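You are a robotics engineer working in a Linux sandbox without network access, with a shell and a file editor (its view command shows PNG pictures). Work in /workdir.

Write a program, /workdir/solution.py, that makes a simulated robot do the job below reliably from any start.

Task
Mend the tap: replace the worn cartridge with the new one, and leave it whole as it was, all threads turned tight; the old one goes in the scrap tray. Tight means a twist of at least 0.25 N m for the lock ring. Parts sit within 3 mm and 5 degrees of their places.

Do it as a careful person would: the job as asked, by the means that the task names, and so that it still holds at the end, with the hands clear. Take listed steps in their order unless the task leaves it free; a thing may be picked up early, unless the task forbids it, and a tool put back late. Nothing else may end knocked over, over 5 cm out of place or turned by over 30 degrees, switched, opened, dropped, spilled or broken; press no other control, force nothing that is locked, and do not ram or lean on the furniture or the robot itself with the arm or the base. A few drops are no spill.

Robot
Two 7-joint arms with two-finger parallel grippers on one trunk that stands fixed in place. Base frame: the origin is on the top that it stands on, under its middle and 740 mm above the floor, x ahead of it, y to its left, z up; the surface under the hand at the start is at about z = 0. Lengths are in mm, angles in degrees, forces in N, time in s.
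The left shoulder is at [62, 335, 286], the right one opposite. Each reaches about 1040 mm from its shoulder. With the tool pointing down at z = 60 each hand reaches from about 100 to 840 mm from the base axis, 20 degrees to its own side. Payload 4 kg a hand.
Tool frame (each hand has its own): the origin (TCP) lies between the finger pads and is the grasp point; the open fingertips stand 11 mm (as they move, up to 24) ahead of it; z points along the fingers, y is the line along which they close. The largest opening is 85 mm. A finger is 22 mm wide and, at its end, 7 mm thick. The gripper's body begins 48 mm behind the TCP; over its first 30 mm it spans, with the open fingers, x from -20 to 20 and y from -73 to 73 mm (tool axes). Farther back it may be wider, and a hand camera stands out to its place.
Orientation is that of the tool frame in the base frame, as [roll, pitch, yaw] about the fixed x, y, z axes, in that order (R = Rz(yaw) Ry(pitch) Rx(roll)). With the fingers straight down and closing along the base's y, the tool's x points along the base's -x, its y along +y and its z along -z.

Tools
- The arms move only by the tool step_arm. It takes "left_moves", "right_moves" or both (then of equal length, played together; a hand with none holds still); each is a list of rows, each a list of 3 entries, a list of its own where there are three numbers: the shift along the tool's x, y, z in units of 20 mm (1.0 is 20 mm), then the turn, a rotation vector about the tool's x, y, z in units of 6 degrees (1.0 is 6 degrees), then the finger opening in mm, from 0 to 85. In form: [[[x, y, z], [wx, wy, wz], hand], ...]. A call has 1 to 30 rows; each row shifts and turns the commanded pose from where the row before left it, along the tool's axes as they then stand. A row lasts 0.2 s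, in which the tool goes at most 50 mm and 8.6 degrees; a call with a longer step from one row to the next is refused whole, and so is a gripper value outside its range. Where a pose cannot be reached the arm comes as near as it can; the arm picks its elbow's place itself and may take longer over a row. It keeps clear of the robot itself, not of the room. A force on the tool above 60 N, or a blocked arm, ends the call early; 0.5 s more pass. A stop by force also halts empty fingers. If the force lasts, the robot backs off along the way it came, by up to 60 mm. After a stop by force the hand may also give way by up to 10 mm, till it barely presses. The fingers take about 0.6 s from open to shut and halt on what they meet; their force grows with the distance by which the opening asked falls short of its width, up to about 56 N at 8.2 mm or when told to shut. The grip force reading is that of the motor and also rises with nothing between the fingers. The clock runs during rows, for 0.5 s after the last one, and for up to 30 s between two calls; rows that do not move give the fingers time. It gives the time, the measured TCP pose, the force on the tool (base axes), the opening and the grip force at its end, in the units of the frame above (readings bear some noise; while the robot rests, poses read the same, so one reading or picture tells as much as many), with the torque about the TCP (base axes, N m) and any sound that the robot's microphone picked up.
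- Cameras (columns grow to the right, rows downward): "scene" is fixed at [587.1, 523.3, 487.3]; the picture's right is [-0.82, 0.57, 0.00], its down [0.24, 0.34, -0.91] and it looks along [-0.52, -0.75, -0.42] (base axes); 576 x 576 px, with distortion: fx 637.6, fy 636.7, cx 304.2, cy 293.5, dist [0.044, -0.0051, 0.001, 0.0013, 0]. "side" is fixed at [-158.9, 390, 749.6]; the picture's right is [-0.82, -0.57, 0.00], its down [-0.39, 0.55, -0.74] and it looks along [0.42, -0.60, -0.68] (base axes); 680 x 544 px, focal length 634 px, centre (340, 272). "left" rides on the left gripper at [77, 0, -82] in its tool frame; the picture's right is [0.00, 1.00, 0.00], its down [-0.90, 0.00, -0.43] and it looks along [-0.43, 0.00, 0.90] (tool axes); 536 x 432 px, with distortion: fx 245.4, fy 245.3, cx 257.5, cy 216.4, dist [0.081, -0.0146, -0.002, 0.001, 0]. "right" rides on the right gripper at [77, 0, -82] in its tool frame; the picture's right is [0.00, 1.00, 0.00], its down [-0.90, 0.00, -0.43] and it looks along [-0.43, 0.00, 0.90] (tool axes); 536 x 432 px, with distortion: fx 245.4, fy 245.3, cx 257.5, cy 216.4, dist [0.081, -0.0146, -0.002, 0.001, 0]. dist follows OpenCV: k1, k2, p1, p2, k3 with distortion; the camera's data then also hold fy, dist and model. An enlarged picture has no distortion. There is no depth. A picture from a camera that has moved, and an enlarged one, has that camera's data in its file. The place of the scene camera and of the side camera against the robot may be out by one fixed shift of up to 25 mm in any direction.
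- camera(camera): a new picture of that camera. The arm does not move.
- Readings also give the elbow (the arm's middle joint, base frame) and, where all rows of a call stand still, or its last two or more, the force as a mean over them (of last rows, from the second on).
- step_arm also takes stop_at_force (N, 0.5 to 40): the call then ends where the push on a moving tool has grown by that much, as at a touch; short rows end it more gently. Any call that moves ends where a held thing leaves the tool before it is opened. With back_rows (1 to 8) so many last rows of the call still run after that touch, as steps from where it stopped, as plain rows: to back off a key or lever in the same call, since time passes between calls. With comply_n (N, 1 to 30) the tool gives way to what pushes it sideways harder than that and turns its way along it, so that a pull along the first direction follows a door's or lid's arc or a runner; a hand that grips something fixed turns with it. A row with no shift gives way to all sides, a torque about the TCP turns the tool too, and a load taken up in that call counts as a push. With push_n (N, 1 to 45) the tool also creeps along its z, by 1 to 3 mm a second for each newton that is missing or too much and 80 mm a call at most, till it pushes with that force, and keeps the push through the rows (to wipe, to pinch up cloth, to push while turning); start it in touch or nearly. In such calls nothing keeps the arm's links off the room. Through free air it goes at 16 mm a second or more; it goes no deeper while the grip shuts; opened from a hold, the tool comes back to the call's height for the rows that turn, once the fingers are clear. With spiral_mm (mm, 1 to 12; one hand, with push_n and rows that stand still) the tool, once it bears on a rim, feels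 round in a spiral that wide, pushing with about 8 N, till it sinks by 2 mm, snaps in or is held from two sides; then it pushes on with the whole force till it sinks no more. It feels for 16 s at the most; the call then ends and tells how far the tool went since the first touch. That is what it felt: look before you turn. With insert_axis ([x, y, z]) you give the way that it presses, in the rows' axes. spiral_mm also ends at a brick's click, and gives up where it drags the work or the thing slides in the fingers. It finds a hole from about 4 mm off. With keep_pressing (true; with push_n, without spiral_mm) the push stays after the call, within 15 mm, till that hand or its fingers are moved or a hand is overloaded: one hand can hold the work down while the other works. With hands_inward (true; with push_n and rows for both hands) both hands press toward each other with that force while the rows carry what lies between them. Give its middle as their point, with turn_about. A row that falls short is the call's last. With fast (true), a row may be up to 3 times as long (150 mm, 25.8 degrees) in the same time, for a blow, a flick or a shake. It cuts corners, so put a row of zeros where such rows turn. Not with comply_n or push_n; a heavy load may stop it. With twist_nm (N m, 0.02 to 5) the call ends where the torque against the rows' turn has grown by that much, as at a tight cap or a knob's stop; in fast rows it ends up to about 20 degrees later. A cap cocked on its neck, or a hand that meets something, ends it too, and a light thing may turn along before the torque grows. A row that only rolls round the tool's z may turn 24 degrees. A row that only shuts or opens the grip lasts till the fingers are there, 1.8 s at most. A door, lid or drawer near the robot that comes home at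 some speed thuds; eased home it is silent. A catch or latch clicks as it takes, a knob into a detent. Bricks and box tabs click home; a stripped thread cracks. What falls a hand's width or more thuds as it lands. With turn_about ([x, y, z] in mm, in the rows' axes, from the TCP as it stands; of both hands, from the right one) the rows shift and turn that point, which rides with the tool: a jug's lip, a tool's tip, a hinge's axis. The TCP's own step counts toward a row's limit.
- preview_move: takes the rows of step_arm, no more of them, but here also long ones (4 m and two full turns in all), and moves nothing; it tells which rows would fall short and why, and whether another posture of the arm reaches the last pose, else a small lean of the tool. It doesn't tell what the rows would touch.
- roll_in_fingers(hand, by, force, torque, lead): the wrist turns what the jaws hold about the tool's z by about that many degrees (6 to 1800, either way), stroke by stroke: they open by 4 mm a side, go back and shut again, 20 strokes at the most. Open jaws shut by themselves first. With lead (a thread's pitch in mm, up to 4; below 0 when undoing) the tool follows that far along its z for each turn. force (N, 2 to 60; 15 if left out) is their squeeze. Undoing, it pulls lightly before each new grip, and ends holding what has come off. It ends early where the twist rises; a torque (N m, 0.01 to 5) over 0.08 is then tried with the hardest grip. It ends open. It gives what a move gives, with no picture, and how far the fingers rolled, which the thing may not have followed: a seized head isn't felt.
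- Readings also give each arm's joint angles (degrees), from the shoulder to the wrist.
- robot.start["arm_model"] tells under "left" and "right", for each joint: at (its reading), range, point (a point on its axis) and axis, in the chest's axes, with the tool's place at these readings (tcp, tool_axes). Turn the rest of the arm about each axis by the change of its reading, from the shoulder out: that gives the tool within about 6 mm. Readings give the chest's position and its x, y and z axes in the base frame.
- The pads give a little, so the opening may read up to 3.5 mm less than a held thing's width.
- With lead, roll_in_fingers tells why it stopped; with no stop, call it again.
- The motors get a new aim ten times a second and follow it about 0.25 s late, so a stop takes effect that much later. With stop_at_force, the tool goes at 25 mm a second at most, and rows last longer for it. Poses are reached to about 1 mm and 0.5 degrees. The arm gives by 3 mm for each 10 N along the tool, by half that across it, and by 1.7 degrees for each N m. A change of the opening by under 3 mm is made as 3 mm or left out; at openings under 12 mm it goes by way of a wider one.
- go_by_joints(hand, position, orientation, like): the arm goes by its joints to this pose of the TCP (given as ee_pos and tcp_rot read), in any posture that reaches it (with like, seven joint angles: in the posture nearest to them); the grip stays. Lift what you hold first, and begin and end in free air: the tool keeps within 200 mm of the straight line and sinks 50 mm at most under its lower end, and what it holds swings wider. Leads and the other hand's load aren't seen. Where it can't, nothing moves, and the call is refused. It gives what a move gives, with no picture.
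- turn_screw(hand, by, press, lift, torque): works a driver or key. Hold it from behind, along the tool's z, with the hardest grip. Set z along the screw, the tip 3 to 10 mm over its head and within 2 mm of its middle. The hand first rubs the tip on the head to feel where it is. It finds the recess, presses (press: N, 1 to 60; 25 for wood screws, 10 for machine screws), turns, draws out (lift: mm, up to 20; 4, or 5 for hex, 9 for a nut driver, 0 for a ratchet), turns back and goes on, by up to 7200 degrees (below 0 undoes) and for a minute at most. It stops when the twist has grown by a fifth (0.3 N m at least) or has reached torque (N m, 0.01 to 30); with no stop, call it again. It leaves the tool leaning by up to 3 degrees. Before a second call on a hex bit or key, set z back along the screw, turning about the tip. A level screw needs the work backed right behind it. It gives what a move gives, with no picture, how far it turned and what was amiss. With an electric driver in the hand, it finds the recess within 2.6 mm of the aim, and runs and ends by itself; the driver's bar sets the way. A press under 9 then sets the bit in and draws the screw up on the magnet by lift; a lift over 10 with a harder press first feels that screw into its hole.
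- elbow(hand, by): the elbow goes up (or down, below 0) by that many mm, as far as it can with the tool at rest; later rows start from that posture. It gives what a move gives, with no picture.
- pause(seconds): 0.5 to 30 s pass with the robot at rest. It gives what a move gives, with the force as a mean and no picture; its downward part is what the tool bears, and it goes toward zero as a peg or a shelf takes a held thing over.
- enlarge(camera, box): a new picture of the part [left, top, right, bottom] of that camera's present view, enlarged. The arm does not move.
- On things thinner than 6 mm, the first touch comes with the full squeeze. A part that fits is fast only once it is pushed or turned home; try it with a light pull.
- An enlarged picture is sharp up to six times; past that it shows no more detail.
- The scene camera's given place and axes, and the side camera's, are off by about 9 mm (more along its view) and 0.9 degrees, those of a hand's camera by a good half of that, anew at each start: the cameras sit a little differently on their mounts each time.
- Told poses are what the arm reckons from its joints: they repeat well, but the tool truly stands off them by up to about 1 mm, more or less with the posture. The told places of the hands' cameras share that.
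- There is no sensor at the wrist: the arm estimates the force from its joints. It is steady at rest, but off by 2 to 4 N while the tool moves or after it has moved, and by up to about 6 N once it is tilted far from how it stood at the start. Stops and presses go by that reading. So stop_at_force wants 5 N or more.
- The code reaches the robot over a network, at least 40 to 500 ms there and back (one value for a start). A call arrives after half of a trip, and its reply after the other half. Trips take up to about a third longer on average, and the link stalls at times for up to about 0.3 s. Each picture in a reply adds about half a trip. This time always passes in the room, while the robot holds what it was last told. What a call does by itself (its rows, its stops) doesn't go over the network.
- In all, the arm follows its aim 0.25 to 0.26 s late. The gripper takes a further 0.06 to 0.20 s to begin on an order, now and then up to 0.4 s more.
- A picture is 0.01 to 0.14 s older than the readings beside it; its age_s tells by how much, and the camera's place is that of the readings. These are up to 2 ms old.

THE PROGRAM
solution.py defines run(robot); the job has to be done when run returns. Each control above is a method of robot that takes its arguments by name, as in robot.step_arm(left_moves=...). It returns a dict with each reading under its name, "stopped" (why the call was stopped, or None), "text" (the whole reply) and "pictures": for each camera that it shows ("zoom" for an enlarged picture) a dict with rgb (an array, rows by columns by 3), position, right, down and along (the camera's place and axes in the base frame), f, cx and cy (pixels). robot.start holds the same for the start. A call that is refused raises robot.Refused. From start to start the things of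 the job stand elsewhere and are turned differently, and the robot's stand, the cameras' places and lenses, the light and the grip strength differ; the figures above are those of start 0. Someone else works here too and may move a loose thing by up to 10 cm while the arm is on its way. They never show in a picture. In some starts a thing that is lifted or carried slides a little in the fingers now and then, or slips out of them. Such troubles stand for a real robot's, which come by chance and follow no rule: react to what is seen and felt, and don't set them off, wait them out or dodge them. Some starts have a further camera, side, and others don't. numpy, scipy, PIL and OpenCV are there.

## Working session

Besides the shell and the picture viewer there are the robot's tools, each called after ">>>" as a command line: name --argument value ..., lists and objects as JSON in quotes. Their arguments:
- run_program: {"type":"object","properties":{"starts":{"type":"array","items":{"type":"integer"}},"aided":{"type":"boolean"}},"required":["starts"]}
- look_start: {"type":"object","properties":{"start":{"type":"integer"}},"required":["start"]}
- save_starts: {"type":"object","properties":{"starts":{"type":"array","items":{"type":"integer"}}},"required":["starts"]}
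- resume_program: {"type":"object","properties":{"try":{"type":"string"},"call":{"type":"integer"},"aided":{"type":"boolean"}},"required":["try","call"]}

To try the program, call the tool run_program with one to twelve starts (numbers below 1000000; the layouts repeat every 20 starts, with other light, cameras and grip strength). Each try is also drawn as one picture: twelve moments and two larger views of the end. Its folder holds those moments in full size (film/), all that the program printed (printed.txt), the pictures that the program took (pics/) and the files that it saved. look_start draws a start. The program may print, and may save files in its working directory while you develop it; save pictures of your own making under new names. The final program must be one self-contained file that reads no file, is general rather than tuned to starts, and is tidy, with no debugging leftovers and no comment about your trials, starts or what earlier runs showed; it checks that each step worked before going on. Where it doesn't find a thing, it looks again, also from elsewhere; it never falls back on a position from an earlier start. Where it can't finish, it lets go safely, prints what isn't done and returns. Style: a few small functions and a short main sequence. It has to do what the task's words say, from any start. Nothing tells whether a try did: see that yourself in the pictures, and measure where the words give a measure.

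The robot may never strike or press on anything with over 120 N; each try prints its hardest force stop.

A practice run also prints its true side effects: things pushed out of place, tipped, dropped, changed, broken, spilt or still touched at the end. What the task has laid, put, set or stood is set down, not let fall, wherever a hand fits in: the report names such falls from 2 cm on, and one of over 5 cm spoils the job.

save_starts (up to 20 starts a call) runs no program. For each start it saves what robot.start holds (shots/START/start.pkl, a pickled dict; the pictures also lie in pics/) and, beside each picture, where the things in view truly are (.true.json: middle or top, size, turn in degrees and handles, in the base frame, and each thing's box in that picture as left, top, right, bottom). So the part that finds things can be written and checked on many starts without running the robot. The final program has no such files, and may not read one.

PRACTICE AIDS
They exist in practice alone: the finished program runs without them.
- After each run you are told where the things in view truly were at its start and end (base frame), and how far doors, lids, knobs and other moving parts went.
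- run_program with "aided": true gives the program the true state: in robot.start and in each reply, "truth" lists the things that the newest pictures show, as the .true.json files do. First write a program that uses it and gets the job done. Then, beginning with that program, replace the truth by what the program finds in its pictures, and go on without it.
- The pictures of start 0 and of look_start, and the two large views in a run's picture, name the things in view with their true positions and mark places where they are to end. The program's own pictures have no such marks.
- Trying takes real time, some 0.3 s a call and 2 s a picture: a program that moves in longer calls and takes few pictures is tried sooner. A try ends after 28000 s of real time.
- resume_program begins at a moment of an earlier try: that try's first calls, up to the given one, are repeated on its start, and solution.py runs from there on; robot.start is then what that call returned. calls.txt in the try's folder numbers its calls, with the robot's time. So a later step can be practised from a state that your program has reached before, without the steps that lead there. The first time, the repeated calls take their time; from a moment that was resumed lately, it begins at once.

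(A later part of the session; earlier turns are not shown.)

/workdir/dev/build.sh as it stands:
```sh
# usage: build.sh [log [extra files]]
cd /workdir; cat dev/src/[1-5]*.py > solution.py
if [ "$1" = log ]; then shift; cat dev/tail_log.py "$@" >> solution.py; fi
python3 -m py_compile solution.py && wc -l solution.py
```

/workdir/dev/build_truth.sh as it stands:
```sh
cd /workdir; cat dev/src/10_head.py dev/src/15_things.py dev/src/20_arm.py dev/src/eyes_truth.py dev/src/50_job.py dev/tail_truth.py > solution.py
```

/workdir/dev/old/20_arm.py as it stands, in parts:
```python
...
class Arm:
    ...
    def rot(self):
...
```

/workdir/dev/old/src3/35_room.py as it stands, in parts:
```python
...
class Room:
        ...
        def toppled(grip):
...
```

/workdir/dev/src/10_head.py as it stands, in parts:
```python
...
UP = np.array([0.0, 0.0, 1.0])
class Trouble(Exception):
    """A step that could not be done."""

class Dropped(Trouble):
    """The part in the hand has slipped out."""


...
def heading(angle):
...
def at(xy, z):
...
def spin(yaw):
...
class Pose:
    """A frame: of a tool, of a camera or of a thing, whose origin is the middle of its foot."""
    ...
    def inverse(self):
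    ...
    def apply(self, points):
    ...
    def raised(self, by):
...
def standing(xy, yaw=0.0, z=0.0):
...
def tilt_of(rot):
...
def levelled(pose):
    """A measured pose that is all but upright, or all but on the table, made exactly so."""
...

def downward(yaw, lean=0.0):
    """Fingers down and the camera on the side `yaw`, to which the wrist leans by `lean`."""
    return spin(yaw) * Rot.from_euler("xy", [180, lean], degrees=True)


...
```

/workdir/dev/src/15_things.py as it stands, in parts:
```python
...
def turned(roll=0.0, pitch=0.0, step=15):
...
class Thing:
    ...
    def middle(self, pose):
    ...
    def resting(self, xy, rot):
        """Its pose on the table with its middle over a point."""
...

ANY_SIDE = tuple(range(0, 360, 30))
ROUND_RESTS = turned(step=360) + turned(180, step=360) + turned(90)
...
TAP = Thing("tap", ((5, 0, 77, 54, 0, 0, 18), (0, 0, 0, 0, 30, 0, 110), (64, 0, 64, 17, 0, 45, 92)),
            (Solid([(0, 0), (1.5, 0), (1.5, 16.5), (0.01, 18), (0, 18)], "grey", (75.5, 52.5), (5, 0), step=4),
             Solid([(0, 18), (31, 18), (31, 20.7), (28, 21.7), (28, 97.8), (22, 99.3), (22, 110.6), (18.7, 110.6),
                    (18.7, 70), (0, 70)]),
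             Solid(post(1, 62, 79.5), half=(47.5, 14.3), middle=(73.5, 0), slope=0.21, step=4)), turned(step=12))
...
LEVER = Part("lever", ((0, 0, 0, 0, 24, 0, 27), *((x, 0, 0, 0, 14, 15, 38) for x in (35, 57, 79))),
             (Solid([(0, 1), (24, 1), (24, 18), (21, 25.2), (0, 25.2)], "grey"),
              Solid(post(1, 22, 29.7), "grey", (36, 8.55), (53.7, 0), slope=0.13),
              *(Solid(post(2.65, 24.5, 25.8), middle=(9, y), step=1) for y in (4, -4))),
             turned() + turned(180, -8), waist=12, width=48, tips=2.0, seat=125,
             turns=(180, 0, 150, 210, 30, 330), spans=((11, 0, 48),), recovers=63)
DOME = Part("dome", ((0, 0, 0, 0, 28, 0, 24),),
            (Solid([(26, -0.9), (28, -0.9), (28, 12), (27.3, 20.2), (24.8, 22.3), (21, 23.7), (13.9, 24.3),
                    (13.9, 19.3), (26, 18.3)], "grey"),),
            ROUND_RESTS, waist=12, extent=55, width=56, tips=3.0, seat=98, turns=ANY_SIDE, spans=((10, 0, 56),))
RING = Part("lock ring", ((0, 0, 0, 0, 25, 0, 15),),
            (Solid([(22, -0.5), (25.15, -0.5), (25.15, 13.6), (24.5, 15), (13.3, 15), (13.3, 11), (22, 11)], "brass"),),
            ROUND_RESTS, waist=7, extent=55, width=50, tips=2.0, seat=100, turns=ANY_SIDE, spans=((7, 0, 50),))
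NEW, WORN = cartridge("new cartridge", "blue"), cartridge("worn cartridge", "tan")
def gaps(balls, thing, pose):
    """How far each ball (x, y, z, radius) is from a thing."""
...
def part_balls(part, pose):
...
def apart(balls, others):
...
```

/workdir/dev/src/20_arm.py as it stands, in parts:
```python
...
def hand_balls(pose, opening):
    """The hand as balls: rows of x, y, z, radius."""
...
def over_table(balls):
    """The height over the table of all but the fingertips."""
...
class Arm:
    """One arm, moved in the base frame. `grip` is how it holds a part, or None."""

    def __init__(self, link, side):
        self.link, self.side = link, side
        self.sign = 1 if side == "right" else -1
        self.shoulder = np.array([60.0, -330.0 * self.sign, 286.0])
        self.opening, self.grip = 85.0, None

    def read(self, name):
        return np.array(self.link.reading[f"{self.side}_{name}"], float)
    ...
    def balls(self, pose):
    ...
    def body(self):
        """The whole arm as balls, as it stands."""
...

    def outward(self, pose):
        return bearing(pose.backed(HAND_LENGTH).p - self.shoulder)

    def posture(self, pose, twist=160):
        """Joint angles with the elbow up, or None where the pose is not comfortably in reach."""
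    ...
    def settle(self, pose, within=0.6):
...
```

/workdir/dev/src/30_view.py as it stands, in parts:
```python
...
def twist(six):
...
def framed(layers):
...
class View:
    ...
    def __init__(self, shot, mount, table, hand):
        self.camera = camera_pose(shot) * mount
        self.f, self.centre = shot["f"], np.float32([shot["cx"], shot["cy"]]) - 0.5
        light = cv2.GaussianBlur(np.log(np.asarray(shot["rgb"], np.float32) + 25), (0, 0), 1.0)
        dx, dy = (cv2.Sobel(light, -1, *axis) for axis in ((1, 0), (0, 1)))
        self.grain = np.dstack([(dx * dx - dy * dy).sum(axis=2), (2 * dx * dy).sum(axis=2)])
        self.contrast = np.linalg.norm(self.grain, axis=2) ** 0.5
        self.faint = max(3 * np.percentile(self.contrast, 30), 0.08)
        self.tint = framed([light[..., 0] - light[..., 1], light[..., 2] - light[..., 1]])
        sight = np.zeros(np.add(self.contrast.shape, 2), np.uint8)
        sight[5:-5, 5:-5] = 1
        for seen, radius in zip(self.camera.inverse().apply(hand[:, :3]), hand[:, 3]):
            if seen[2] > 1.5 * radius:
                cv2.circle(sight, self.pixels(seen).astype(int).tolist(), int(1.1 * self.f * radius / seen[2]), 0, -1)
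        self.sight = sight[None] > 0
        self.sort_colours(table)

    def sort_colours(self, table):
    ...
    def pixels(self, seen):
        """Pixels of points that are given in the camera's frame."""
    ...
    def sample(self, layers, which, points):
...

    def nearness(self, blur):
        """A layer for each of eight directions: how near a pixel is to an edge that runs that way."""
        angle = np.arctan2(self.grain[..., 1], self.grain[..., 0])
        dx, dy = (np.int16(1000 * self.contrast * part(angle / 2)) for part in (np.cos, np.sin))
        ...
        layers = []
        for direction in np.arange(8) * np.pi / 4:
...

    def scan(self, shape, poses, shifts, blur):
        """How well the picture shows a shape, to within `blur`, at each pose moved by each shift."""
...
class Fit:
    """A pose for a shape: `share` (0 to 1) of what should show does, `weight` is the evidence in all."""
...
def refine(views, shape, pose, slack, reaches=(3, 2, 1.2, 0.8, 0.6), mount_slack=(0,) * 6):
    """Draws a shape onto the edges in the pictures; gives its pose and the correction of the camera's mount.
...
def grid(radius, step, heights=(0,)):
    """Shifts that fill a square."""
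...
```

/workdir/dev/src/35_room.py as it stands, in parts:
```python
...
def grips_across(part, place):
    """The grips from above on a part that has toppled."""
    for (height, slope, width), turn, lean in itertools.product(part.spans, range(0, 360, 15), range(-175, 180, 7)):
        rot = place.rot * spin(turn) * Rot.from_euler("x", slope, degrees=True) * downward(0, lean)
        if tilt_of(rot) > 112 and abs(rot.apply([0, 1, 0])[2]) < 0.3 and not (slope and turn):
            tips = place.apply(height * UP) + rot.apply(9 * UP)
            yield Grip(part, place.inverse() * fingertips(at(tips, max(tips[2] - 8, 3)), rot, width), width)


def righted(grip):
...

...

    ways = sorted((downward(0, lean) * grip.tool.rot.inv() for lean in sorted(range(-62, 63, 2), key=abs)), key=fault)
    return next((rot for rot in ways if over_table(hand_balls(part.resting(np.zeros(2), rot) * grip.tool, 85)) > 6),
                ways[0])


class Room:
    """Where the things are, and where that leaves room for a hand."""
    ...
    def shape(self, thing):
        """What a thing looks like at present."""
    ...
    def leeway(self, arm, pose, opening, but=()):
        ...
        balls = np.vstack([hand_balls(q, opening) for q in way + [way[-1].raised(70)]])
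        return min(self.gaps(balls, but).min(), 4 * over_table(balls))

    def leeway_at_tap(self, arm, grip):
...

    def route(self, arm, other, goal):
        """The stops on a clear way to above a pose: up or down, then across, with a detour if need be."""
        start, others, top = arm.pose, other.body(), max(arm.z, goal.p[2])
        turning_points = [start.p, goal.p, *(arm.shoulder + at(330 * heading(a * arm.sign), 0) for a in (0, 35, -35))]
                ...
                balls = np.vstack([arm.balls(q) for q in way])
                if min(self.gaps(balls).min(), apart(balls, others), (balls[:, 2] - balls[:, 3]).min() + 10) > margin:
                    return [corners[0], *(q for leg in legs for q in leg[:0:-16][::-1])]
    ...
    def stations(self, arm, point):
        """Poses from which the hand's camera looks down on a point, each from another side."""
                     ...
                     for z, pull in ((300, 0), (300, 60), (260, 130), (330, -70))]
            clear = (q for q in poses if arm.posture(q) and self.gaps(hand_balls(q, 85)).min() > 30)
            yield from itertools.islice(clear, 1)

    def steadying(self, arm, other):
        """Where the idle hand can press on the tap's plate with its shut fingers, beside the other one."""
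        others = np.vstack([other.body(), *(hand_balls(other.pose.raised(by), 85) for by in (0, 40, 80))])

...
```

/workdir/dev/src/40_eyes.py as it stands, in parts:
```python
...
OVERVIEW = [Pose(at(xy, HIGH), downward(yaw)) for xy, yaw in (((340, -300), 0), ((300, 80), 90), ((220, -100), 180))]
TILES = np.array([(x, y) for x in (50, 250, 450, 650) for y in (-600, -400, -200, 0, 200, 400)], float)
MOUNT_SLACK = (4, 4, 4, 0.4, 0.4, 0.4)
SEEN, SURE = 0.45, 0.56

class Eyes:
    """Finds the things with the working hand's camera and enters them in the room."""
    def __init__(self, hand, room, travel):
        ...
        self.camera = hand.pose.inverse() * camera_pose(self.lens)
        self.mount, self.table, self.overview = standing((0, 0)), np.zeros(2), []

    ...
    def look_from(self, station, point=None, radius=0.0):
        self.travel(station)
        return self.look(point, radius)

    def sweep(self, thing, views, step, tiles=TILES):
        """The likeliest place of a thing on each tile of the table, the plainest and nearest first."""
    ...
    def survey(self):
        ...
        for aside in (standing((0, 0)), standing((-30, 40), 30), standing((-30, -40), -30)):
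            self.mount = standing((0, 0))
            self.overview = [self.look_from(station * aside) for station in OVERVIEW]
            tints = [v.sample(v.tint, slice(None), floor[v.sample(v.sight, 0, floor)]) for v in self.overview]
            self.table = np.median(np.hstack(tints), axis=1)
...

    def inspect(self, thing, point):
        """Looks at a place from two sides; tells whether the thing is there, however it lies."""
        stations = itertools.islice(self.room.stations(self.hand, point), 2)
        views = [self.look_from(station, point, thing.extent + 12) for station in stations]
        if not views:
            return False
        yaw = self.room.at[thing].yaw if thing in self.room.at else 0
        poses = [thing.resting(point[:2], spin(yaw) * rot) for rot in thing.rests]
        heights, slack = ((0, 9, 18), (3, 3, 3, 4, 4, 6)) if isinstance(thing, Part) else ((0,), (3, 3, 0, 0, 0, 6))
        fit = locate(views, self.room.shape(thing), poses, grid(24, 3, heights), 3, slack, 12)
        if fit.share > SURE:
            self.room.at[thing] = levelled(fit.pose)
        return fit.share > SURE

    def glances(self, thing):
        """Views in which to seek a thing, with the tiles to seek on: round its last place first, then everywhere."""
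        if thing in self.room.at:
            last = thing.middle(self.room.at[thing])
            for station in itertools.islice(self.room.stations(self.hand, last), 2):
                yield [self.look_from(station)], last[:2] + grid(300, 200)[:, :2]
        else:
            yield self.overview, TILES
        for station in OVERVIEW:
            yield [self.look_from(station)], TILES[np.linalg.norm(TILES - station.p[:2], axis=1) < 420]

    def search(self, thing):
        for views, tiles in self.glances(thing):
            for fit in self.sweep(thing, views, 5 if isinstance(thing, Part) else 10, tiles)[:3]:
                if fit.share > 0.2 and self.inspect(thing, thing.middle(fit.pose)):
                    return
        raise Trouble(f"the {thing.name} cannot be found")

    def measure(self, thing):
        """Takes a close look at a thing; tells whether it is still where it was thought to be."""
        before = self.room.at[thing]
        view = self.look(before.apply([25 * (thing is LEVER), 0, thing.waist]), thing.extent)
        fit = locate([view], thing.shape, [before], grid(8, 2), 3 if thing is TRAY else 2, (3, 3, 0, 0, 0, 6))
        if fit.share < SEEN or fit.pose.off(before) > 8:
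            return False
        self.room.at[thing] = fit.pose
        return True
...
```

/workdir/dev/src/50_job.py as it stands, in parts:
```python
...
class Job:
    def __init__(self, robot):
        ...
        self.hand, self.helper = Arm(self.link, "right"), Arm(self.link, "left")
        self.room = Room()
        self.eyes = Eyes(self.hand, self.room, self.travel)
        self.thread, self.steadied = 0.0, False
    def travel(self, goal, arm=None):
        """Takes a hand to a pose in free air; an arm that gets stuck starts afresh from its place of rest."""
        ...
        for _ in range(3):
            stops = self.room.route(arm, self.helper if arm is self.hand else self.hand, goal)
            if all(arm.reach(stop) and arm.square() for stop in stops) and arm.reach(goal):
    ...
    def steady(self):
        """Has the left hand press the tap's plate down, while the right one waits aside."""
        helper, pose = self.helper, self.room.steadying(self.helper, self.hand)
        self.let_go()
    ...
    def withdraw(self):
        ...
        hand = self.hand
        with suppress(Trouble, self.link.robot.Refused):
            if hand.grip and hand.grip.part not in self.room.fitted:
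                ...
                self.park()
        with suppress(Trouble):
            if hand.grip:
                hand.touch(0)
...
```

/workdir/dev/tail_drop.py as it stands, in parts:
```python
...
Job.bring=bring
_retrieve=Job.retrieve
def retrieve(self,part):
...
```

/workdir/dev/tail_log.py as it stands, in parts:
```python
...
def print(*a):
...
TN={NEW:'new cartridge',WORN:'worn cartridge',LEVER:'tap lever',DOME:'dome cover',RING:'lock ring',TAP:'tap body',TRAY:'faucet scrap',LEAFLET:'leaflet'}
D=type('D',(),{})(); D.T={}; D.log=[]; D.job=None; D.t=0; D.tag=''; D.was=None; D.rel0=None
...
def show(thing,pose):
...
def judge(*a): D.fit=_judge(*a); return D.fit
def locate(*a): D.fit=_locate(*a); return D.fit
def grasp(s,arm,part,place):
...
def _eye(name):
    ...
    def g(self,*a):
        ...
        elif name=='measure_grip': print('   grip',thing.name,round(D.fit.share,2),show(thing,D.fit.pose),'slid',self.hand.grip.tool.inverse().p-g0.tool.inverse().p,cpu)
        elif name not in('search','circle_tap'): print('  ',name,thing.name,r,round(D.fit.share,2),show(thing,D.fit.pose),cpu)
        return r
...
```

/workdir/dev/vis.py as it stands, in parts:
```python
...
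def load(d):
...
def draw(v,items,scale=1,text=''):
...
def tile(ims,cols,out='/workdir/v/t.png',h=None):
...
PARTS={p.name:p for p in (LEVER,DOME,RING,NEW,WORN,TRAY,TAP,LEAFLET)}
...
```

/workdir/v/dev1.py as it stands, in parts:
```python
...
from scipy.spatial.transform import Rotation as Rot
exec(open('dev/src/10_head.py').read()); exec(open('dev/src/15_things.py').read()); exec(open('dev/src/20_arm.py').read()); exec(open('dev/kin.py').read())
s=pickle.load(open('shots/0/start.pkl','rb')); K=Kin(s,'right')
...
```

```bash
cd /workdir && for s in 1 6 14; do echo "=== $s"; sed -n '/DROP/,$p' runs/026_start$s/log.txt | grep -v -E "swing|measure_tap|heard|stop_at" | cut -c1-190; done
```

```text
=== 1
   DROP lever from [282.7  54.9 166.9  89.7] rel tap [  6.3   7.4 166.9]
   MOVED 207.4 tap lever [283.0, 90.0, 187.0] -90.0 -> [90.0, 210.0, 19.0] -113.0 6 hand [282.7  55.1 190.3]
   MOVED 209.1 tap lever [90.0, 210.0, 19.0] -113.0 -> [94.0, 207.0, 18.0] -110.0 0 hand [282.7  55.1 190.2]
the lever was let fall
   LANDED lever rel [158.2 196.2  18. ] yaw -110.0 tilt 0
retrieve 215.5 call 80 lever
   sweep lever [ 82. 174.]/0:0.57 [334.  71.]/172:0.45 [ 431. -114.]/172:0.46 cpu 4 pic 19
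   inspect lever True 0.77 [ 82.2 173.1   0.3  70.4   0.7] err [-0.3 -2.3  0.3  0.4] cpu 1 pic 19
pick_up 241.3 call 93 lever
   grasp lever width 48 turn 0 lean 0 world lean 0 direct True leeway 20 righted 0 cpu 0
   measure lever True 0.7 [ 82.5 173.5   0.   69.8   0. ] err [ 0.  -1.9  0.  -0.2] cpu 0 pic 21
   DROP lever from [324.8  40.8 182.   89.9] rel tap [ -7.9 -34.7 182. ]
   MOVED 274.7 tap lever [325.0, 76.0, 200.0] -90.0 -> [342.0, 74.0, 29.0] -32.0 82 hand [324.8  40.7 204.7]
   MOVED 274.7 leaflet [513.0, 62.0, 133.0] -93.0 -> [518.0, 62.0, 133.0] -93.0 0 hand [324.8  40.7 204.7]
   MOVED 276.4 tap lever [342.0, 74.0, 29.0] -32.0 -> [343.0, 72.0, 30.0] -35.0 88 hand [324.8  40.6 204.6]
the lever was let fall
   LANDED lever rel [ 23.4 -52.9  30. ] yaw -35.0 tilt 88
retrieve 311.4 call 130 lever
   sweep lever [ 436. -117.]/172:0.56 [ 33. -23.]/172:0.58 [266. 119.]/172:0.50 cpu 4 pic 28
   inspect lever False 0.37 [ 436.2 -100.5   45.4   88.8  172.5] TRUE [343.0, 72.0, 30.0] -35.0 tilt 88 cpu 1 pic 28
   inspect lever False 0.35 [ 42.5  -5.7  38.9 179.1 172.6] TRUE [343.0, 72.0, 30.0] -35.0 tilt 88 cpu 1 pic 30
   inspect lever False 0.29 [261.4 104.   25.3 -17.6 172.8] TRUE [343.0, 72.0, 30.0] -35.0 tilt 88 cpu 1 pic 32
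   sweep lever [203. 348.]/172:0.75 [327.  27.]/172:0.49 [304. 157.]/172:0.43 cpu 4 pic 35
Stopped: no clear way for the hand. Not done: park the lever, park the dome, park the lock ring, scrap the worn cartridge, fit the new cartridge, fit the lock ring, fit the dome, fit the lev
withdraw 396.4 call 169
=== 6
   DROP lever from [287.2  -3.8 173.7  89.7] rel tap [ -0.3   0.2 173.7]
   MOVED 304.7 tap lever [287.0, 29.0, 194.0] -90.0 -> [391.0, 63.0, 70.0] -128.0 69 hand [287.6  -3.5 197.2]
   MOVED 306.3 tap lever [391.0, 63.0, 70.0] -128.0 -> [408.0, 95.0, 18.0] -93.0 0 hand [287.6  -3.5 197.1]
the lever was let fall
   LANDED lever rel [  98.5 -120.6   18. ] yaw -93.0 tilt 0
retrieve 341.3 call 158 lever
   sweep lever [405.  62.]/0:0.80 [266. 140.]/172:0.42 [548.  11.]/172:0.42 cpu 4 pic 28
   inspect lever True 0.84 [405.2  62.   -0.3  86.9   0.5] err [-1.   0.5 -0.3 -0.1] cpu 1 pic 28
pick_up 360.4 call 169 lever
   grasp lever width 48 turn -30 lean 0 world lean 0 direct True leeway 1 righted 0 cpu 0
   measure lever True 0.69 [405.1  62.2   0.   86.5   0. ] err [-1.2  0.8  0.  -0.5] cpu 0 pic 30
   DROP lever from [287.5  -3.2 149.3  90.1] rel tap [  0.3  -0.  149.3]
   MOVED 378.3 tap lever [287.0, 30.0, 167.0] -90.0 -> [287.0, 32.0, 145.0] -90.0 14 hand [287.3  -3.3 172.7]
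the lever was let fall
   MOVED 382.7 tap lever [287.0, 32.0, 145.0] -90.0 -> [284.0, 32.0, 145.0] -90.0 19 hand [286.7  -2.9 259.5]
   LANDED lever rel [ 35.6   3.4 145. ] yaw -90.0 tilt 19
   MOVED 433.6 tap lever [285.0, 32.0, 145.0] -90.0 -> [286.0, 32.0, 215.0] -90.0 18 hand [287.3  -4.2 215.1]
   MOVED 435.9 tap lever [286.0, 32.0, 215.0] -90.0 -> [346.0, -137.0, 216.0] -90.0 18 hand [ 347.7 -173.5  215.9]
   MOVED 442.5 tap lever [346.0, -137.0, 216.0] -90.0 -> [345.0, -137.0, 125.0] -90.0 18 hand [ 346.8 -173.5  125.3]
   MOVED 449.1 tap lever [345.0, -137.0, 125.0] -90.0 -> [345.0, -138.0, 35.0] -90.0 18 hand [ 346.8 -173.8   34.9]
   MOVED 451.0 tap lever [345.0, -138.0, 35.0] -90.0 -> [346.0, -137.0, 21.0] -90.0 18 hand [ 347.3 -173.4   21.2]
   MOVED 452.2 new cartridge [278.0, -189.0, 36.0] 61.0 -> [267.0, -191.0, 36.0] 68.0 0 hand [ 347.3 -173.4   21.1]
   MOVED 452.2 tap lever [346.0, -137.0, 21.0] -90.0 -> [347.0, -145.0, 18.0] -87.0 0 hand [ 347.3 -173.4   21.1]
retrieve 452.2 call 212 lever
   sweep lever [ 348. -177.]/0:0.71 [ 504. -156.]/0:0.48 [330.  19.]/172:0.42 cpu 4 pic 37
   inspect lever True 0.85 [ 348.5 -177.3    0.1   92.2    1. ] err [-0.2  1.2  0.1 -0.8] cpu 1 pic 37
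pick_up 467.8 call 221 lever
   grasp lever width 48 turn -30 lean 10 world lean 10 direct True leeway 15 righted 0 cpu 0
   measure lever True 0.8 [ 348.5 -177.5    0.    93.6    0. ] err [-0.3  1.   0.   0.6] cpu 0 pic 39
park 480.4 call 229
   grip lever 0.9 [ 379.5 -159.5   44.5  -89.1    0.5] err [-0.5  0.9 -0.5  0.9] slid [-0.6  0.9  0.7] cpu 0 pic 40
set_down 490.1 call 234 [ 380. -160.    0.  -90.]
   measure lever True 0.74 [ 380.3 -159.9    0.   -89.6    0. ] err [-1.2  0.5  0.   1.4] cpu 0 pic 41
take_off 495.9 call 239 dome
   DROP dome from [267.7  24.3 176.7  90. ] rel tap [ 27.9  20.1 176.7]
   MOVED 528.7 dome cover [268.0, 23.0, 189.0] -90.0 -> [192.0, 261.0, 21.0] -136.0 152 hand [267.7  24.3 198.8]
the dome was let fall
   LANDED dome rel [264.6  95.9  21. ] yaw -136.0 tilt 152
Stopped: no clear way for the hand. Not done: park the dome, park the lock ring, scrap the worn cartridge, fit the new cartridge, fit the lock ring, fit the dome, fit the lever
withdraw 541.2 call 270
=== 14
   DROP lever from [276.4  32.4 148.2  90.2] rel tap [ 32.6  13.5 148.2]
   MOVED 218.0 tap lever [277.0, 66.0, 167.0] -90.0 -> [112.0, 116.0, 15.0] -95.0 18 hand [276.5  32.3 171.4]
   MOVED 219.6 tap lever [112.0, 116.0, 15.0] -95.0 -> [113.0, 108.0, 18.0] -101.0 0 hand [276.5  32.3 171.3]
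the lever was let fall
   LANDED lever rel [107.9 177.2  18. ] yaw -101.0 tilt 0
retrieve 225.7 call 86 lever
   sweep lever [106.  75.]/0:0.64 [107.  75.]/0:0.64 [333.   1.]/172:0.47 cpu 4 pic 19
   inspect lever True 0.77 [105.9  75.   -0.9  78.1   2.1] err [-0.7  0.  -0.9 -0.9] cpu 1 pic 19
pick_up 247.3 call 97 lever
   grasp lever width 48 turn 0 lean 10 world lean 10 direct True leeway 30 righted 0 cpu 0
   measure lever True 0.74 [106.7  74.5   0.   78.1   0. ] err [ 0.1 -0.5  0.  -0.9] cpu 0 pic 21
   DROP lever from [299.5 -17.3 152.9  90. ] rel tap [-16.9  -9.6 152.9]
   MOVED 267.8 tap lever [299.0, 17.0, 171.0] -89.0 -> [457.0, -18.0, 14.0] -116.0 167 hand [299.6 -13.5 178.1]
   MOVED 269.4 tap lever [457.0, -18.0, 14.0] -116.0 -> [460.0, -20.0, 12.0] -117.0 174 hand [299.6 -13.5 178. ]
the lever was let fall
   LANDED lever rel [ -19.3 -170.1   12. ] yaw -117.0 tilt 174
retrieve 280.4 call 118 lever
   sweep lever [444. -50.]/172:0.84 [333.   1.]/172:0.45 [265.  77.]/172:0.45 cpu 3 pic 24
   inspect lever True 0.86 [443.4 -51.1  24.5  63.2 174. ] TRUE [460.0, -20.0, 12.0] -117.0 tilt 174 cpu 1 pic 24
pick_up 300.4 call 130 lever
   grasp lever width 48 turn -45 lean 112 world lean 65 direct False leeway 18 righted 62 cpu 1
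   measure lever True 0.78 [445.9 -55.6  24.5  65.1 174. ] TRUE [460.0, -20.0, 12.0] -117.0 tilt 174 cpu 0 pic 26
park 325.9 call 142
   grip lever 0.61 [ 320.6 -173.3   68.3  -25.8   60.7] TRUE [345.0, -170.0, 97.0] 155.0 tilt 61 slid [-0.7 -0.7 -4.2] cpu 0 pic 27
set_down 340.9 call 148 [ 320.  -170.6   20.7  -25.3]
   MOVED 345.6 tap lever [344.0, -166.0, 51.0] 156.0 -> [357.0, -165.0, 43.0] -174.0 32 hand [ 319.6 -169.9   29.8]
   MOVED 347.0 tap lever [357.0, -165.0, 43.0] -174.0 -> [380.0, -185.0, 18.0] 167.0 0 hand [ 318.2 -227.3   79.5]
   measure lever False 0.05 [ 312.7 -163.6   20.7  -24.4   62. ] err [-34.6  13.8  20.7 -11.4] cpu 0 pic 28
   sweep lever [ 347. -177.]/0:0.81 [250. 110.]/172:0.49 [619. -42.]/0:0.39 cpu 4 pic 30
   inspect lever True 0.88 [ 346.5 -177.4   -0.8  -12.3    1.2] err [-0.8  0.  -0.8  0.7] cpu 1 pic 30
take_off 366.1 call 162 dome
   DROP dome from [290.4  -1.  183.7  90. ] rel tap [ -0.8  -0.5 183.7]
   MOVED 389.6 dome cover [291.0, -1.0, 196.0] -89.0 -> [290.0, -2.0, 116.0] -91.0 10 hand [290.4  -1.  205.9]
the dome was let fall
   LANDED dome rel [ -1.8  -0.1 116. ] yaw -91.0 tilt 10
   MOVED 435.6 dome cover [290.0, -2.0, 116.0] -90.0 -> [290.0, -2.0, 186.0] -90.0 10 hand [289.9  -3.3 202.2]
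   MOVED 438.0 dome cover [290.0, -2.0, 186.0] -90.0 -> [350.0, -169.0, 185.0] -90.0 10 hand [ 350.1 -170.   201.7]
   MOVED 444.6 dome cover [350.0, -169.0, 185.0] -90.0 -> [351.0, -169.0, 96.0] -90.0 10 hand [ 350.4 -170.2  112.3]
   MOVED 449.3 dome cover [351.0, -169.0, 96.0] -90.0 -> [351.0, -170.0, 42.0] -91.0 9 hand [ 350.8 -171.1   58.7]
   MOVED 450.5 dome cover [351.0, -170.0, 42.0] -91.0 -> [339.0, -178.0, 25.0] -99.0 30 hand [ 350.9 -171.    58.7]
retrieve 450.5 call 208 dome
   sweep dome [  67. -298.]/90:0.57 [ 338. -175.]/0:0.42 [241. 106.]/0:0.46 cpu 2 pic 40
   inspect dome False 0.41 [  32.7 -297.9   36.9   74.5   88.6] TRUE [339.0, -178.0, 25.0] -99.0 tilt 30 cpu 1 pic 40
   inspect dome False 0.55 [ 340.  -177.2   10.3    0.5    7.3] TRUE [339.0, -178.0, 25.0] -99.0 tilt 30 cpu 1 pic 42
   inspect dome False 0.27 [270.   85.   43.9 -88.   80.9] TRUE [339.0, -178.0, 25.0] -99.0 tilt 30 cpu 1 pic 44
   sweep dome [ 333. -181.]/0:0.52 [332.   3.]/90:0.53 [ 285. -477.]/90:0.56 cpu 2 pic 47
   inspect dome True 0.61 [ 341.5 -177.     9.5    0.2    5.9] TRUE [339.0, -178.0, 25.0] -99.0 tilt 30 cpu 1 pic 47
pick_up 560.0 call 258 dome
   grasp dome width 56 turn 0 lean 0 world lean 0 direct True leeway 14 righted 0 cpu 0
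   measure dome False 0.42 [ 344.1 -177.6    9.5    0.1    0. ] TRUE [339.0, -178.0, 25.0] -99.0 tilt 30 cpu 0 pic 49
   sweep dome [ 340. -174.]/0:0.43 [ 628. -117.]/90:0.47 [  44. -298.]/90:0.43 cpu 2 pic 51
   inspect dome True 0.6 [ 341.9 -177.8   10.7    0.1    4.5] TRUE [339.0, -178.0, 25.0] -99.0 tilt 30 cpu 1 pic 51
   grasp dome width 56 turn 0 lean 0 world lean 0 direct True leeway 14 righted 0 cpu 0
   measure dome False 0.4 [ 345.1 -177.8   10.7    0.3    0. ] TRUE [339.0, -178.0, 25.0] -99.0 tilt 30 cpu 0 pic 53
   sweep dome [  50. -298.]/90:0.59 [ 336. -183.]/90:0.43 [279. 118.]/90:0.37 cpu 2 pic 55
   inspect dome False 0.39 [  41.1 -311.5   27.3  -73.3   91.5] TRUE [339.0, -178.0, 25.0] -99.0 tilt 30 cpu 1 pic 55
   inspect dome False 0.52 [ 344.3 -179.5    2.    -0.     4.7] TRUE [339.0, -178.0, 25.0] -99.0 tilt 30 cpu 1 pic 57
   inspect dome False 0.35 [272.3  97.4  49.6  89.2  92.7] TRUE [339.0, -178.0, 25.0] -99.0 tilt 30 cpu 1 pic 59
   sweep dome [ 408. -188.]/90:0.66 [  69. -376.]/90:0.56 [573.  46.]/90:0.54 cpu 2 pic 62
   inspect dome False 0.45 [ 404.5 -209.7   29.5 -179.6   91.5] TRUE [339.0, -178.0, 25.0] -99.0 tilt 30 cpu 1 pic 62
   inspect dome False 0.38 [ 104.4 -355.    45.4  -92.    89. ] TRUE [339.0, -178.0, 25.0] -99.0 tilt 30 cpu 1 pic 64
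Stopped: no clear way for the hand. Not done: park the dome, park the lock ring, scrap the worn cartridge, fit the new cartridge, fit the lock ring, fit the dome, fit the lever
withdraw 726.6 call 336
```

```bash
cd /workdir && cat > dev/sub.py <<'EOF'
def sub(p,*pairs):
    p='/workdir/dev/'+p; s=open(p).read()
    for a,b in pairs:
        assert s.count(a)==1,(p,a,s.count(a))
        s=s.replace(a,b)
    open(p,'w').write(s)
def between(p,start,end,new):
    p='/workdir/dev/'+p; s=open(p).read(); a=s.index(start); b=s.index(end,a) if end else len(s)
    open(p,'w').write(s[:a]+new+s[b:])
EOF
python3 - <<'EOF'
import sys; sys.path.insert(0,'dev')
from sub import *
sub('src/10_head.py',('class Dropped(Trouble):','class Dropped(Exception):'))
sub('src/15_things.py',
('spans=((11, 0, 48),), recovers=63)','spans=((11, 0, 48), (13, 90, 25), (13, -90, 25)), recovers=63)'),
('''ANY_SIDE = ''','''ANY_AXIS = tuple(rot for tilt in range(0, 181, 15) for rot in turned(0, tilt, int(16 / (heading(tilt)[1] + 0.01))))
ANY_SIDE = '''))
sub('src/20_arm.py',
('''    """One arm, moved in the base frame. `grip` is how it holds a part, or None."""''','''    """One arm, moved in the base frame. `grip` is how it holds a part, or None; `other` is the other arm."""'''),
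('self.opening, self.grip = 85.0, None\n\n    def read','self.opening, self.grip, self.other = 85.0, None, None\n\n    def read'))
between('src/30_view.py','def locate(',None,'''def likeliest(views, shape, poses, shifts, step, count):
    """Tries every pose with every shift; gives the best few poses, each with its best shift."""
    scores = sum(view.scan(shape, poses, shifts, 0.75 * step) for view in views)
    return [Pose(poses[i].p + shifts[scores[i].argmax()], poses[i].rot) for i in np.argsort(-scores.max(axis=1))[:count]]


def locate(views, shape, poses, shifts, step, slack, count=4):
    """Refines the likeliest poses and gives the best fit."""
    reaches = step * np.array([1.5, 1.2, 0.9, 0.6, 0.4, 0.3])
    return max((judge(views, shape, refine(views, shape, pose, slack, reaches)[0], reaches[-1])
                for pose in likeliest(views, shape, poses, shifts, step, count)), key=lambda fit: fit.weight)


def locate_tilted(views, part, point):
    """Finds a part near a point however it is turned: first its round body, then what stands out from that."""
    poses = [Pose(point - rot.apply(part.waist * UP), rot) for rot in ANY_AXIS]
    bodies = likeliest(views, part.shape[:1], poses, grid(40, 4, range(-16, 25, 4)), 4, 30)
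    poses = [body * standing((0, 0), yaw) for body in bodies for yaw in range(0, 360, 12 if part.shape[1:] else 360)]
    return locate(views, part.shape, poses, grid(4.5, 3, (-3, 0, 3)), 3, (3, 3, 3, 5, 5, 6), 20)
''')
sub('src/30_view.py',
('''    def nearness(self, blur):''','''    def novelty(self, earlier):
        """A layer that tells how thickly edges lie that an earlier picture from the same place lacks."""
        new = self.contrast > 2 * np.maximum(cv2.dilate(earlier.contrast, np.ones((3, 3))), self.faint)
        return cv2.GaussianBlur(np.float32(framed([new]) & self.sight & earlier.sight)[0], (0, 0), self.f / 35)[None]

    def nearness(self, blur):'''))
sub('src/35_room.py',
('''    """The grips from above on a part that has toppled."""
''','''    """The grips from above on a part that has toppled."""
    floor = max(place.p[2] - part.resting(place.p[:2], place.rot).p[2], 0) + 3
'''),
('max(tips[2] - 8, 3)','max(tips[2] - 8, floor)'),
('''    ways = sorted((downward(0, lean) * grip.tool.rot.inv() for lean in sorted(range(-62, 63, 2), key=abs)), key=fault)
''','''    leans = sorted(itertools.product(range(-62, 63, 2), (0, 20, -20, 30, -30, 40, -40)), key=np.linalg.norm)
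    ways = sorted((downward(0, *lean) * grip.tool.rot.inv() for lean in leans), key=fault)
'''),
('''        return min(self.gaps(balls, but).min(), 4 * over_table(balls))
''','''        return min(self.gaps(balls, but).min(), 4 * over_table(balls), np.inf if TAP in but else arm.apart(balls) - 10)
'''),
('def route(self, arm, other, goal):','def route(self, arm, goal):'),
('start, others, top = arm.pose, other.body(), max(arm.z, goal.p[2])','start, top = arm.pose, max(arm.z, goal.p[2])'),
('apart(balls, others), (balls','arm.apart(balls), (balls'),
('''            clear = (q for q in poses if arm.posture(q) and self.gaps(hand_balls(q, 85)).min() > 30)
''','''            clear = (q for q in poses
                     if arm.posture(q) and min(self.gaps(arm.balls(q)).min(), arm.apart(arm.balls(q))) > 30)
'''),
('def steadying(self, arm, other):','def steadying(self, arm):'),
('others = np.vstack([other.body(), *(hand_balls(other.pose.raised(by), 85)','others = np.vstack([arm.other.body(), *(hand_balls(arm.other.pose.raised(by), 85)'),
)
sub('src/10_head.py',('''def downward(yaw, lean=0.0):
    """Fingers down and the camera on the side `yaw`, to which the wrist leans by `lean`."""
    return spin(yaw) * Rot.from_euler("xy", [180, lean], degrees=True)''','''def downward(yaw, lean=0.0, sideways=0.0):
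    """Fingers down and the camera on the side `yaw`, to which the wrist leans by `lean`."""
    return spin(yaw) * Rot.from_euler("xy", [180 + sideways, lean], degrees=True)'''))
sub('src/20_arm.py',('''    def outward(self, pose):''','''    def apart(self, balls):
        """How far some balls are from the other arm."""
        return apart(balls, self.other.body())

    def outward(self, pose):'''))
sub('src/50_job.py',
('''        self.room = Room()
''','''        self.hand.other, self.helper.other = self.helper, self.hand
        self.room = Room()
'''),
('self.room.route(arm, self.helper if arm is self.hand else self.hand, goal)','self.room.route(arm, goal)'),
('self.room.steadying(self.helper, self.hand)','self.room.steadying(self.helper)'),
('with suppress(Trouble, self.link.robot.Refused):','with suppress(Trouble, Dropped, self.link.robot.Refused):'),
('''        with suppress(Trouble):
            if hand.grip:''','''        with suppress(Dropped):
            if hand.grip:'''),
)
sub('src/40_eyes.py',
('SEEN, SURE = 0.45, 0.56','SEEN, SURE, PLAIN = 0.45, 0.56, 0.72'),
('self.mount, self.table, self.overview = standing((0, 0)), np.zeros(2), []','self.mount, self.table, self.vantages, self.overview = standing((0, 0)), np.zeros(2), [], []'),
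('''            self.mount = standing((0, 0))
            self.overview = [self.look_from(station * aside) for station in OVERVIEW]
''','''            self.mount, self.vantages = standing((0, 0)), [station * aside for station in OVERVIEW]
            self.overview = [self.look_from(station) for station in self.vantages]
'''),
('''    def sweep(self''','''    def looks(self, point, radius=None):
        """Views of what lies round a point, from one side after another."""
        for station in self.room.stations(self.hand, point):
            with suppress(Trouble):
                yield self.look_from(station, point if radius else None, radius)

    def sweep(self'''),
('''        self.travel(station)
        return''','''        self.travel(station)
        self.hand.settle(station)
        return'''))
between('src/40_eyes.py','    def inspect(','    def measure(','''    def inspect(self, thing, point):
        """The best fit of a thing near a point, seen from two sides, or from three where it does not lie flat."""
        looks, loose = self.looks(point, thing.extent + 20), isinstance(thing, Part)
        views = list(itertools.islice(looks, 2))
        if not views:
            return Fit(standing(point), 0, 0)
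        yaw = self.room.at[thing].yaw if thing in self.room.at else 0
        poses = [thing.resting(point[:2], spin(yaw) * rot) for rot in thing.rests]
        heights, slack = ((0, 9, 18), (3, 3, 3, 4, 4, 6)) if loose else ((0,), (3, 3, 0, 0, 0, 6))
        fit = locate(views, self.room.shape(thing), poses, grid(36, 3, heights), 3, slack, 12)
        if loose and fit.share < PLAIN:
            views += itertools.islice(looks, 1)
            fit = max(judge(views, thing.shape, fit.pose, 0.9), locate_tilted(views, thing, point), key=lambda f: f.weight)
        return fit

    def changes(self, thing):
        """The places where something has turned up since the overview, apart from the parts that are known."""
        views, room = [self.look_from(station) for station in self.vantages], self.room
        known = [part_balls(part, room.at[part]) for part in (LEVER, DOME, RING, WORN) if part in room.at and part is not thing]
        for view in views:
            view.hide(np.vstack([np.zeros((0, 4)), *known]))
        points = np.r_[grid(600, 10, (20,)) + [300, -100, 0], room.at[TAP].apply([[0, 0, 125]])]
        points = points[np.all(np.abs(points - [300, -100, 0]) < [400, 600, 200], axis=1)]
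        score = sum(view.sample(view.novelty(old), 0, points) for view, old in zip(views, self.overview))
        score /= 0.7 + sum(view.sample(view.sight, 0, points) for view in views)
        score /= 1 + np.linalg.norm((points - room.at[thing].p)[:, :2], axis=1) / 400
        for _ in range(5):
            point = points[score.argmax()]
            score[np.linalg.norm(points - point, axis=1) < 45] = 0
            yield point

    def leads(self, thing):
        """Places at which to look for a thing, batch by batch, each from fresh views."""
        def likely(views, tiles=TILES):
            fits = self.sweep(thing, views, 5 if isinstance(thing, Part) else 10, tiles)
            return [thing.middle(fit.pose) for fit in fits[:3] if fit.share > 0.2]

        if thing not in self.room.at:
            yield likely(self.overview)
        else:
            last = thing.middle(self.room.at[thing])
            if isinstance(thing, Part):
                yield self.changes(thing)
            for view in itertools.islice(self.looks(last), 2):
                yield likely([view], last[:2] + grid(300, 200)[:, :2])
        for station in OVERVIEW:
            yield likely([self.look_from(station)], TILES[np.linalg.norm(TILES - station.p[:2], axis=1) < 420])

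    def search(self, thing):
        """Follows up the leads till the thing is plain to see, or one of a batch is sure enough."""
        for batch in self.leads(thing):
            best = Fit(standing((0, 0)), 0, 0)
            for point in batch:
                best = max(best, self.inspect(thing, point), key=lambda fit: fit.share)
                if best.share > PLAIN:
                    break
            if best.share > SURE:
                self.room.at[thing] = levelled(best.pose)
                return
        raise Trouble(f"the {thing.name} cannot be found")

''')
sub('src/30_view.py',
('''        sight = np.zeros(np.add(self.contrast.shape, 2), np.uint8)
        sight[5:-5, 5:-5] = 1
        for seen, radius in zip(self.camera.inverse().apply(hand[:, :3]), hand[:, 3]):
            if seen[2] > 1.5 * radius:
                cv2.circle(sight, self.pixels(seen).astype(int).tolist(), int(1.1 * self.f * radius / seen[2]), 0, -1)
        self.sight = sight[None] > 0
        self.sort_colours(table)
''','''        self.sight = np.zeros_like(self.tint[:1], bool)
        self.sight[0, 5:-5, 5:-5] = True
        self.hide(hand)
        self.sort_colours(table)

    def hide(self, balls):
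        sight = np.uint8(self.sight[0])
        for seen, radius in zip(self.camera.inverse().apply(balls[:, :3]), balls[:, 3]):
            if seen[2] > 1.5 * radius:
                cv2.circle(sight, self.pixels(seen).astype(int).tolist(), int(1.1 * self.f * radius / seen[2]), 0, -1)
        self.sight = sight[None] > 0
'''))
sub('tail_log.py',
('''        elif name not in('search','circle_tap')''','''        elif name=='inspect': print('   inspect',thing.name,'at',a[1],round(r.share,2),round(r.weight),show(thing,r.pose),cpu)
        elif name not in('search','circle_tap')'''))
between('tail_drop.py','_retrieve=Job.retrieve',None,'''_changes=Eyes.changes
def changes(self,thing):
    old=D.tag; D.tag='changes:'+thing.name; pts=list(_changes(self,thing)); D.tag=old; t=D.T[TN[thing]]
    print('   LANDED',thing.name,t['centre'],'rel',self.room.at[TAP].inverse().apply(t['centre']),'yaw',t['yaw'],'tilt',t['tilt'],'leads',*[p.round() for p in pts],'pic',len(D.log)-3)
    return pts
Eyes.changes=changes
''')
EOF
bash dev/build.sh log dev/tail_drop.py
cat > v/e3.py <<'EOF'
import sys; sys.path.insert(0,'/workdir/dev')
from vis import *
ims=[]
for run in sorted(glob.glob('/workdir/runs/026_*')):
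    log=load(run); idx=[i for i,l in enumerate(log) if l['tag'].startswith('odd')]
    groups=[idx[i:i+4] for i in range(0,len(idx),4)]
    if run.endswith('14'): groups.append([42,43,47,48])
    for g in groups:
        l=log[g[0]]; part=PARTS[l['tag'].split(':')[1]]; t=l['truth'][TN[part.name]]; c=np.array(t['centre']); tap=twist(np.array(l['at']['tap']))
        point=at(tap.p,125) if c[2]>60 else at(c[:2]+[5,-8],20)
        views=[view(log[i]) for i in g[:3]]; t0=time.time()
        f=locate_tilted(views,part,point)
        print(run[-10:],part.name,t['centre'],t['yaw'],t['tilt'],'->',part.middle(f.pose),round(f.pose.yaw),round(tilt_of(f.pose.rot)),round(f.share,2),round(f.weight),f'{time.time()-t0:.0f}s')
        ims+=[draw(v,[(part.shape,f.pose)]) for v in views]
tile(ims,6,h=260)
EOF
export OMP_NUM_THREADS=1 OPENBLAS_NUM_THREADS=1; timeout 550 python3 v/e3.py
```

```text
1554 solution.py
026_start1 lever [343.0, 72.0, 30.0] -35.0 88 -> [373.74  57.19  24.23] 146 89 0.58 102 11s
26_start14 dome [290.0, -2.0, 116.0] -91.0 10 -> [290.18  -1.44 115.13] -1 10 0.9 310 9s
26_start14 dome [339.0, -178.0, 25.0] -99.0 30 -> [ 338.7  -177.47   23.76] -175 29 0.88 288 9s
026_start6 lever [284.0, 32.0, 145.0] -90.0 19 -> [285.5   -1.27 146.94] 91 20 0.88 401 12s
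026_start6 dome [192.0, 261.0, 21.0] -136.0 152 -> [185.15 263.58  15.09] -179 179 0.88 154 3s
```

View /workdir/v/t.png

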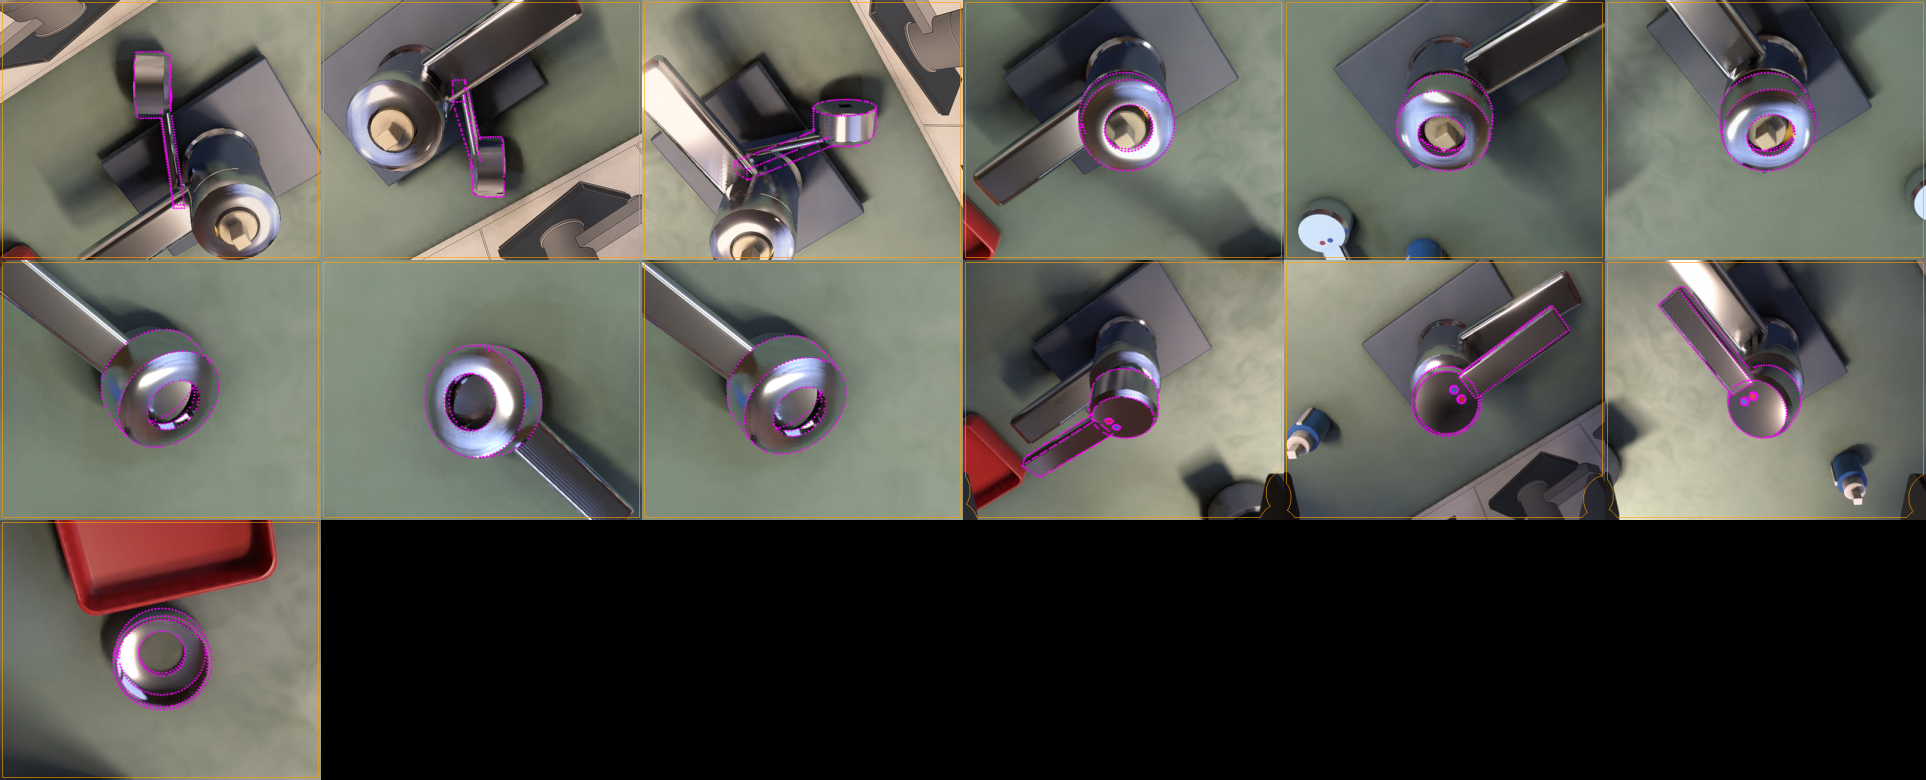

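```bash
cd /workdir && python3 - <<'EOF'
import sys; sys.path.insert(0,'dev')
from sub import *
between('src/30_view.py','def locate_tilted(',None,'''def locate_tilted(views, part, point):
    """Finds a part near a point however it is turned: first its round body, then what stands out from that."""
    body, slack = part.shape[:1], (3, 3, 3, 6, 6, 6)
    poses = [Pose(point - rot.apply(part.waist * UP), rot) for rot in ANY_AXIS]
    poses = [refine(views, body, pose, slack, (5, 4, 3, 2))[0] * standing((0, 0), yaw)
             for pose in likeliest(views, body, poses, grid(40, 4, range(-16, 25, 4)), 4, 30) for yaw in (0,)]
    poses = [pose * standing((0, 0), yaw) for pose in poses for yaw in range(0, 360, 8 if part.shape[1:] else 360)]
    return locate(views, part.shape, poses, grid(1, 2), 3, slack, 20)
'''.replace(''' * standing((0, 0), yaw)
             for pose in likeliest(views, body, poses, grid(40, 4, range(-16, 25, 4)), 4, 30) for yaw in (0,)]''','''
             for pose in likeliest(views, body, poses, grid(40, 4, range(-16, 25, 4)), 4, 30)]'''))
EOF
export OMP_NUM_THREADS=1 OPENBLAS_NUM_THREADS=1; timeout 550 python3 v/e3.py; bash dev/build.sh log dev/tail_drop.py
```

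```text
026_start1 lever [343.0, 72.0, 30.0] -35.0 88 -> [373.84  57.53  24.55] 146 89 0.59 102 13s
26_start14 dome [290.0, -2.0, 116.0] -91.0 10 -> [290.17  -1.36 115.17] -50 11 0.9 310 10s
26_start14 dome [339.0, -178.0, 25.0] -99.0 30 -> [ 338.69 -177.48   23.79] 153 29 0.88 293 11s
026_start6 lever [284.0, 32.0, 145.0] -90.0 19 -> [285.55  -1.27 146.97] 91 20 0.88 404 15s
026_start6 dome [192.0, 261.0, 21.0] -136.0 152 -> [185.18 263.6   15.19] 57 179 0.88 152 4s
1556 solution.py
```

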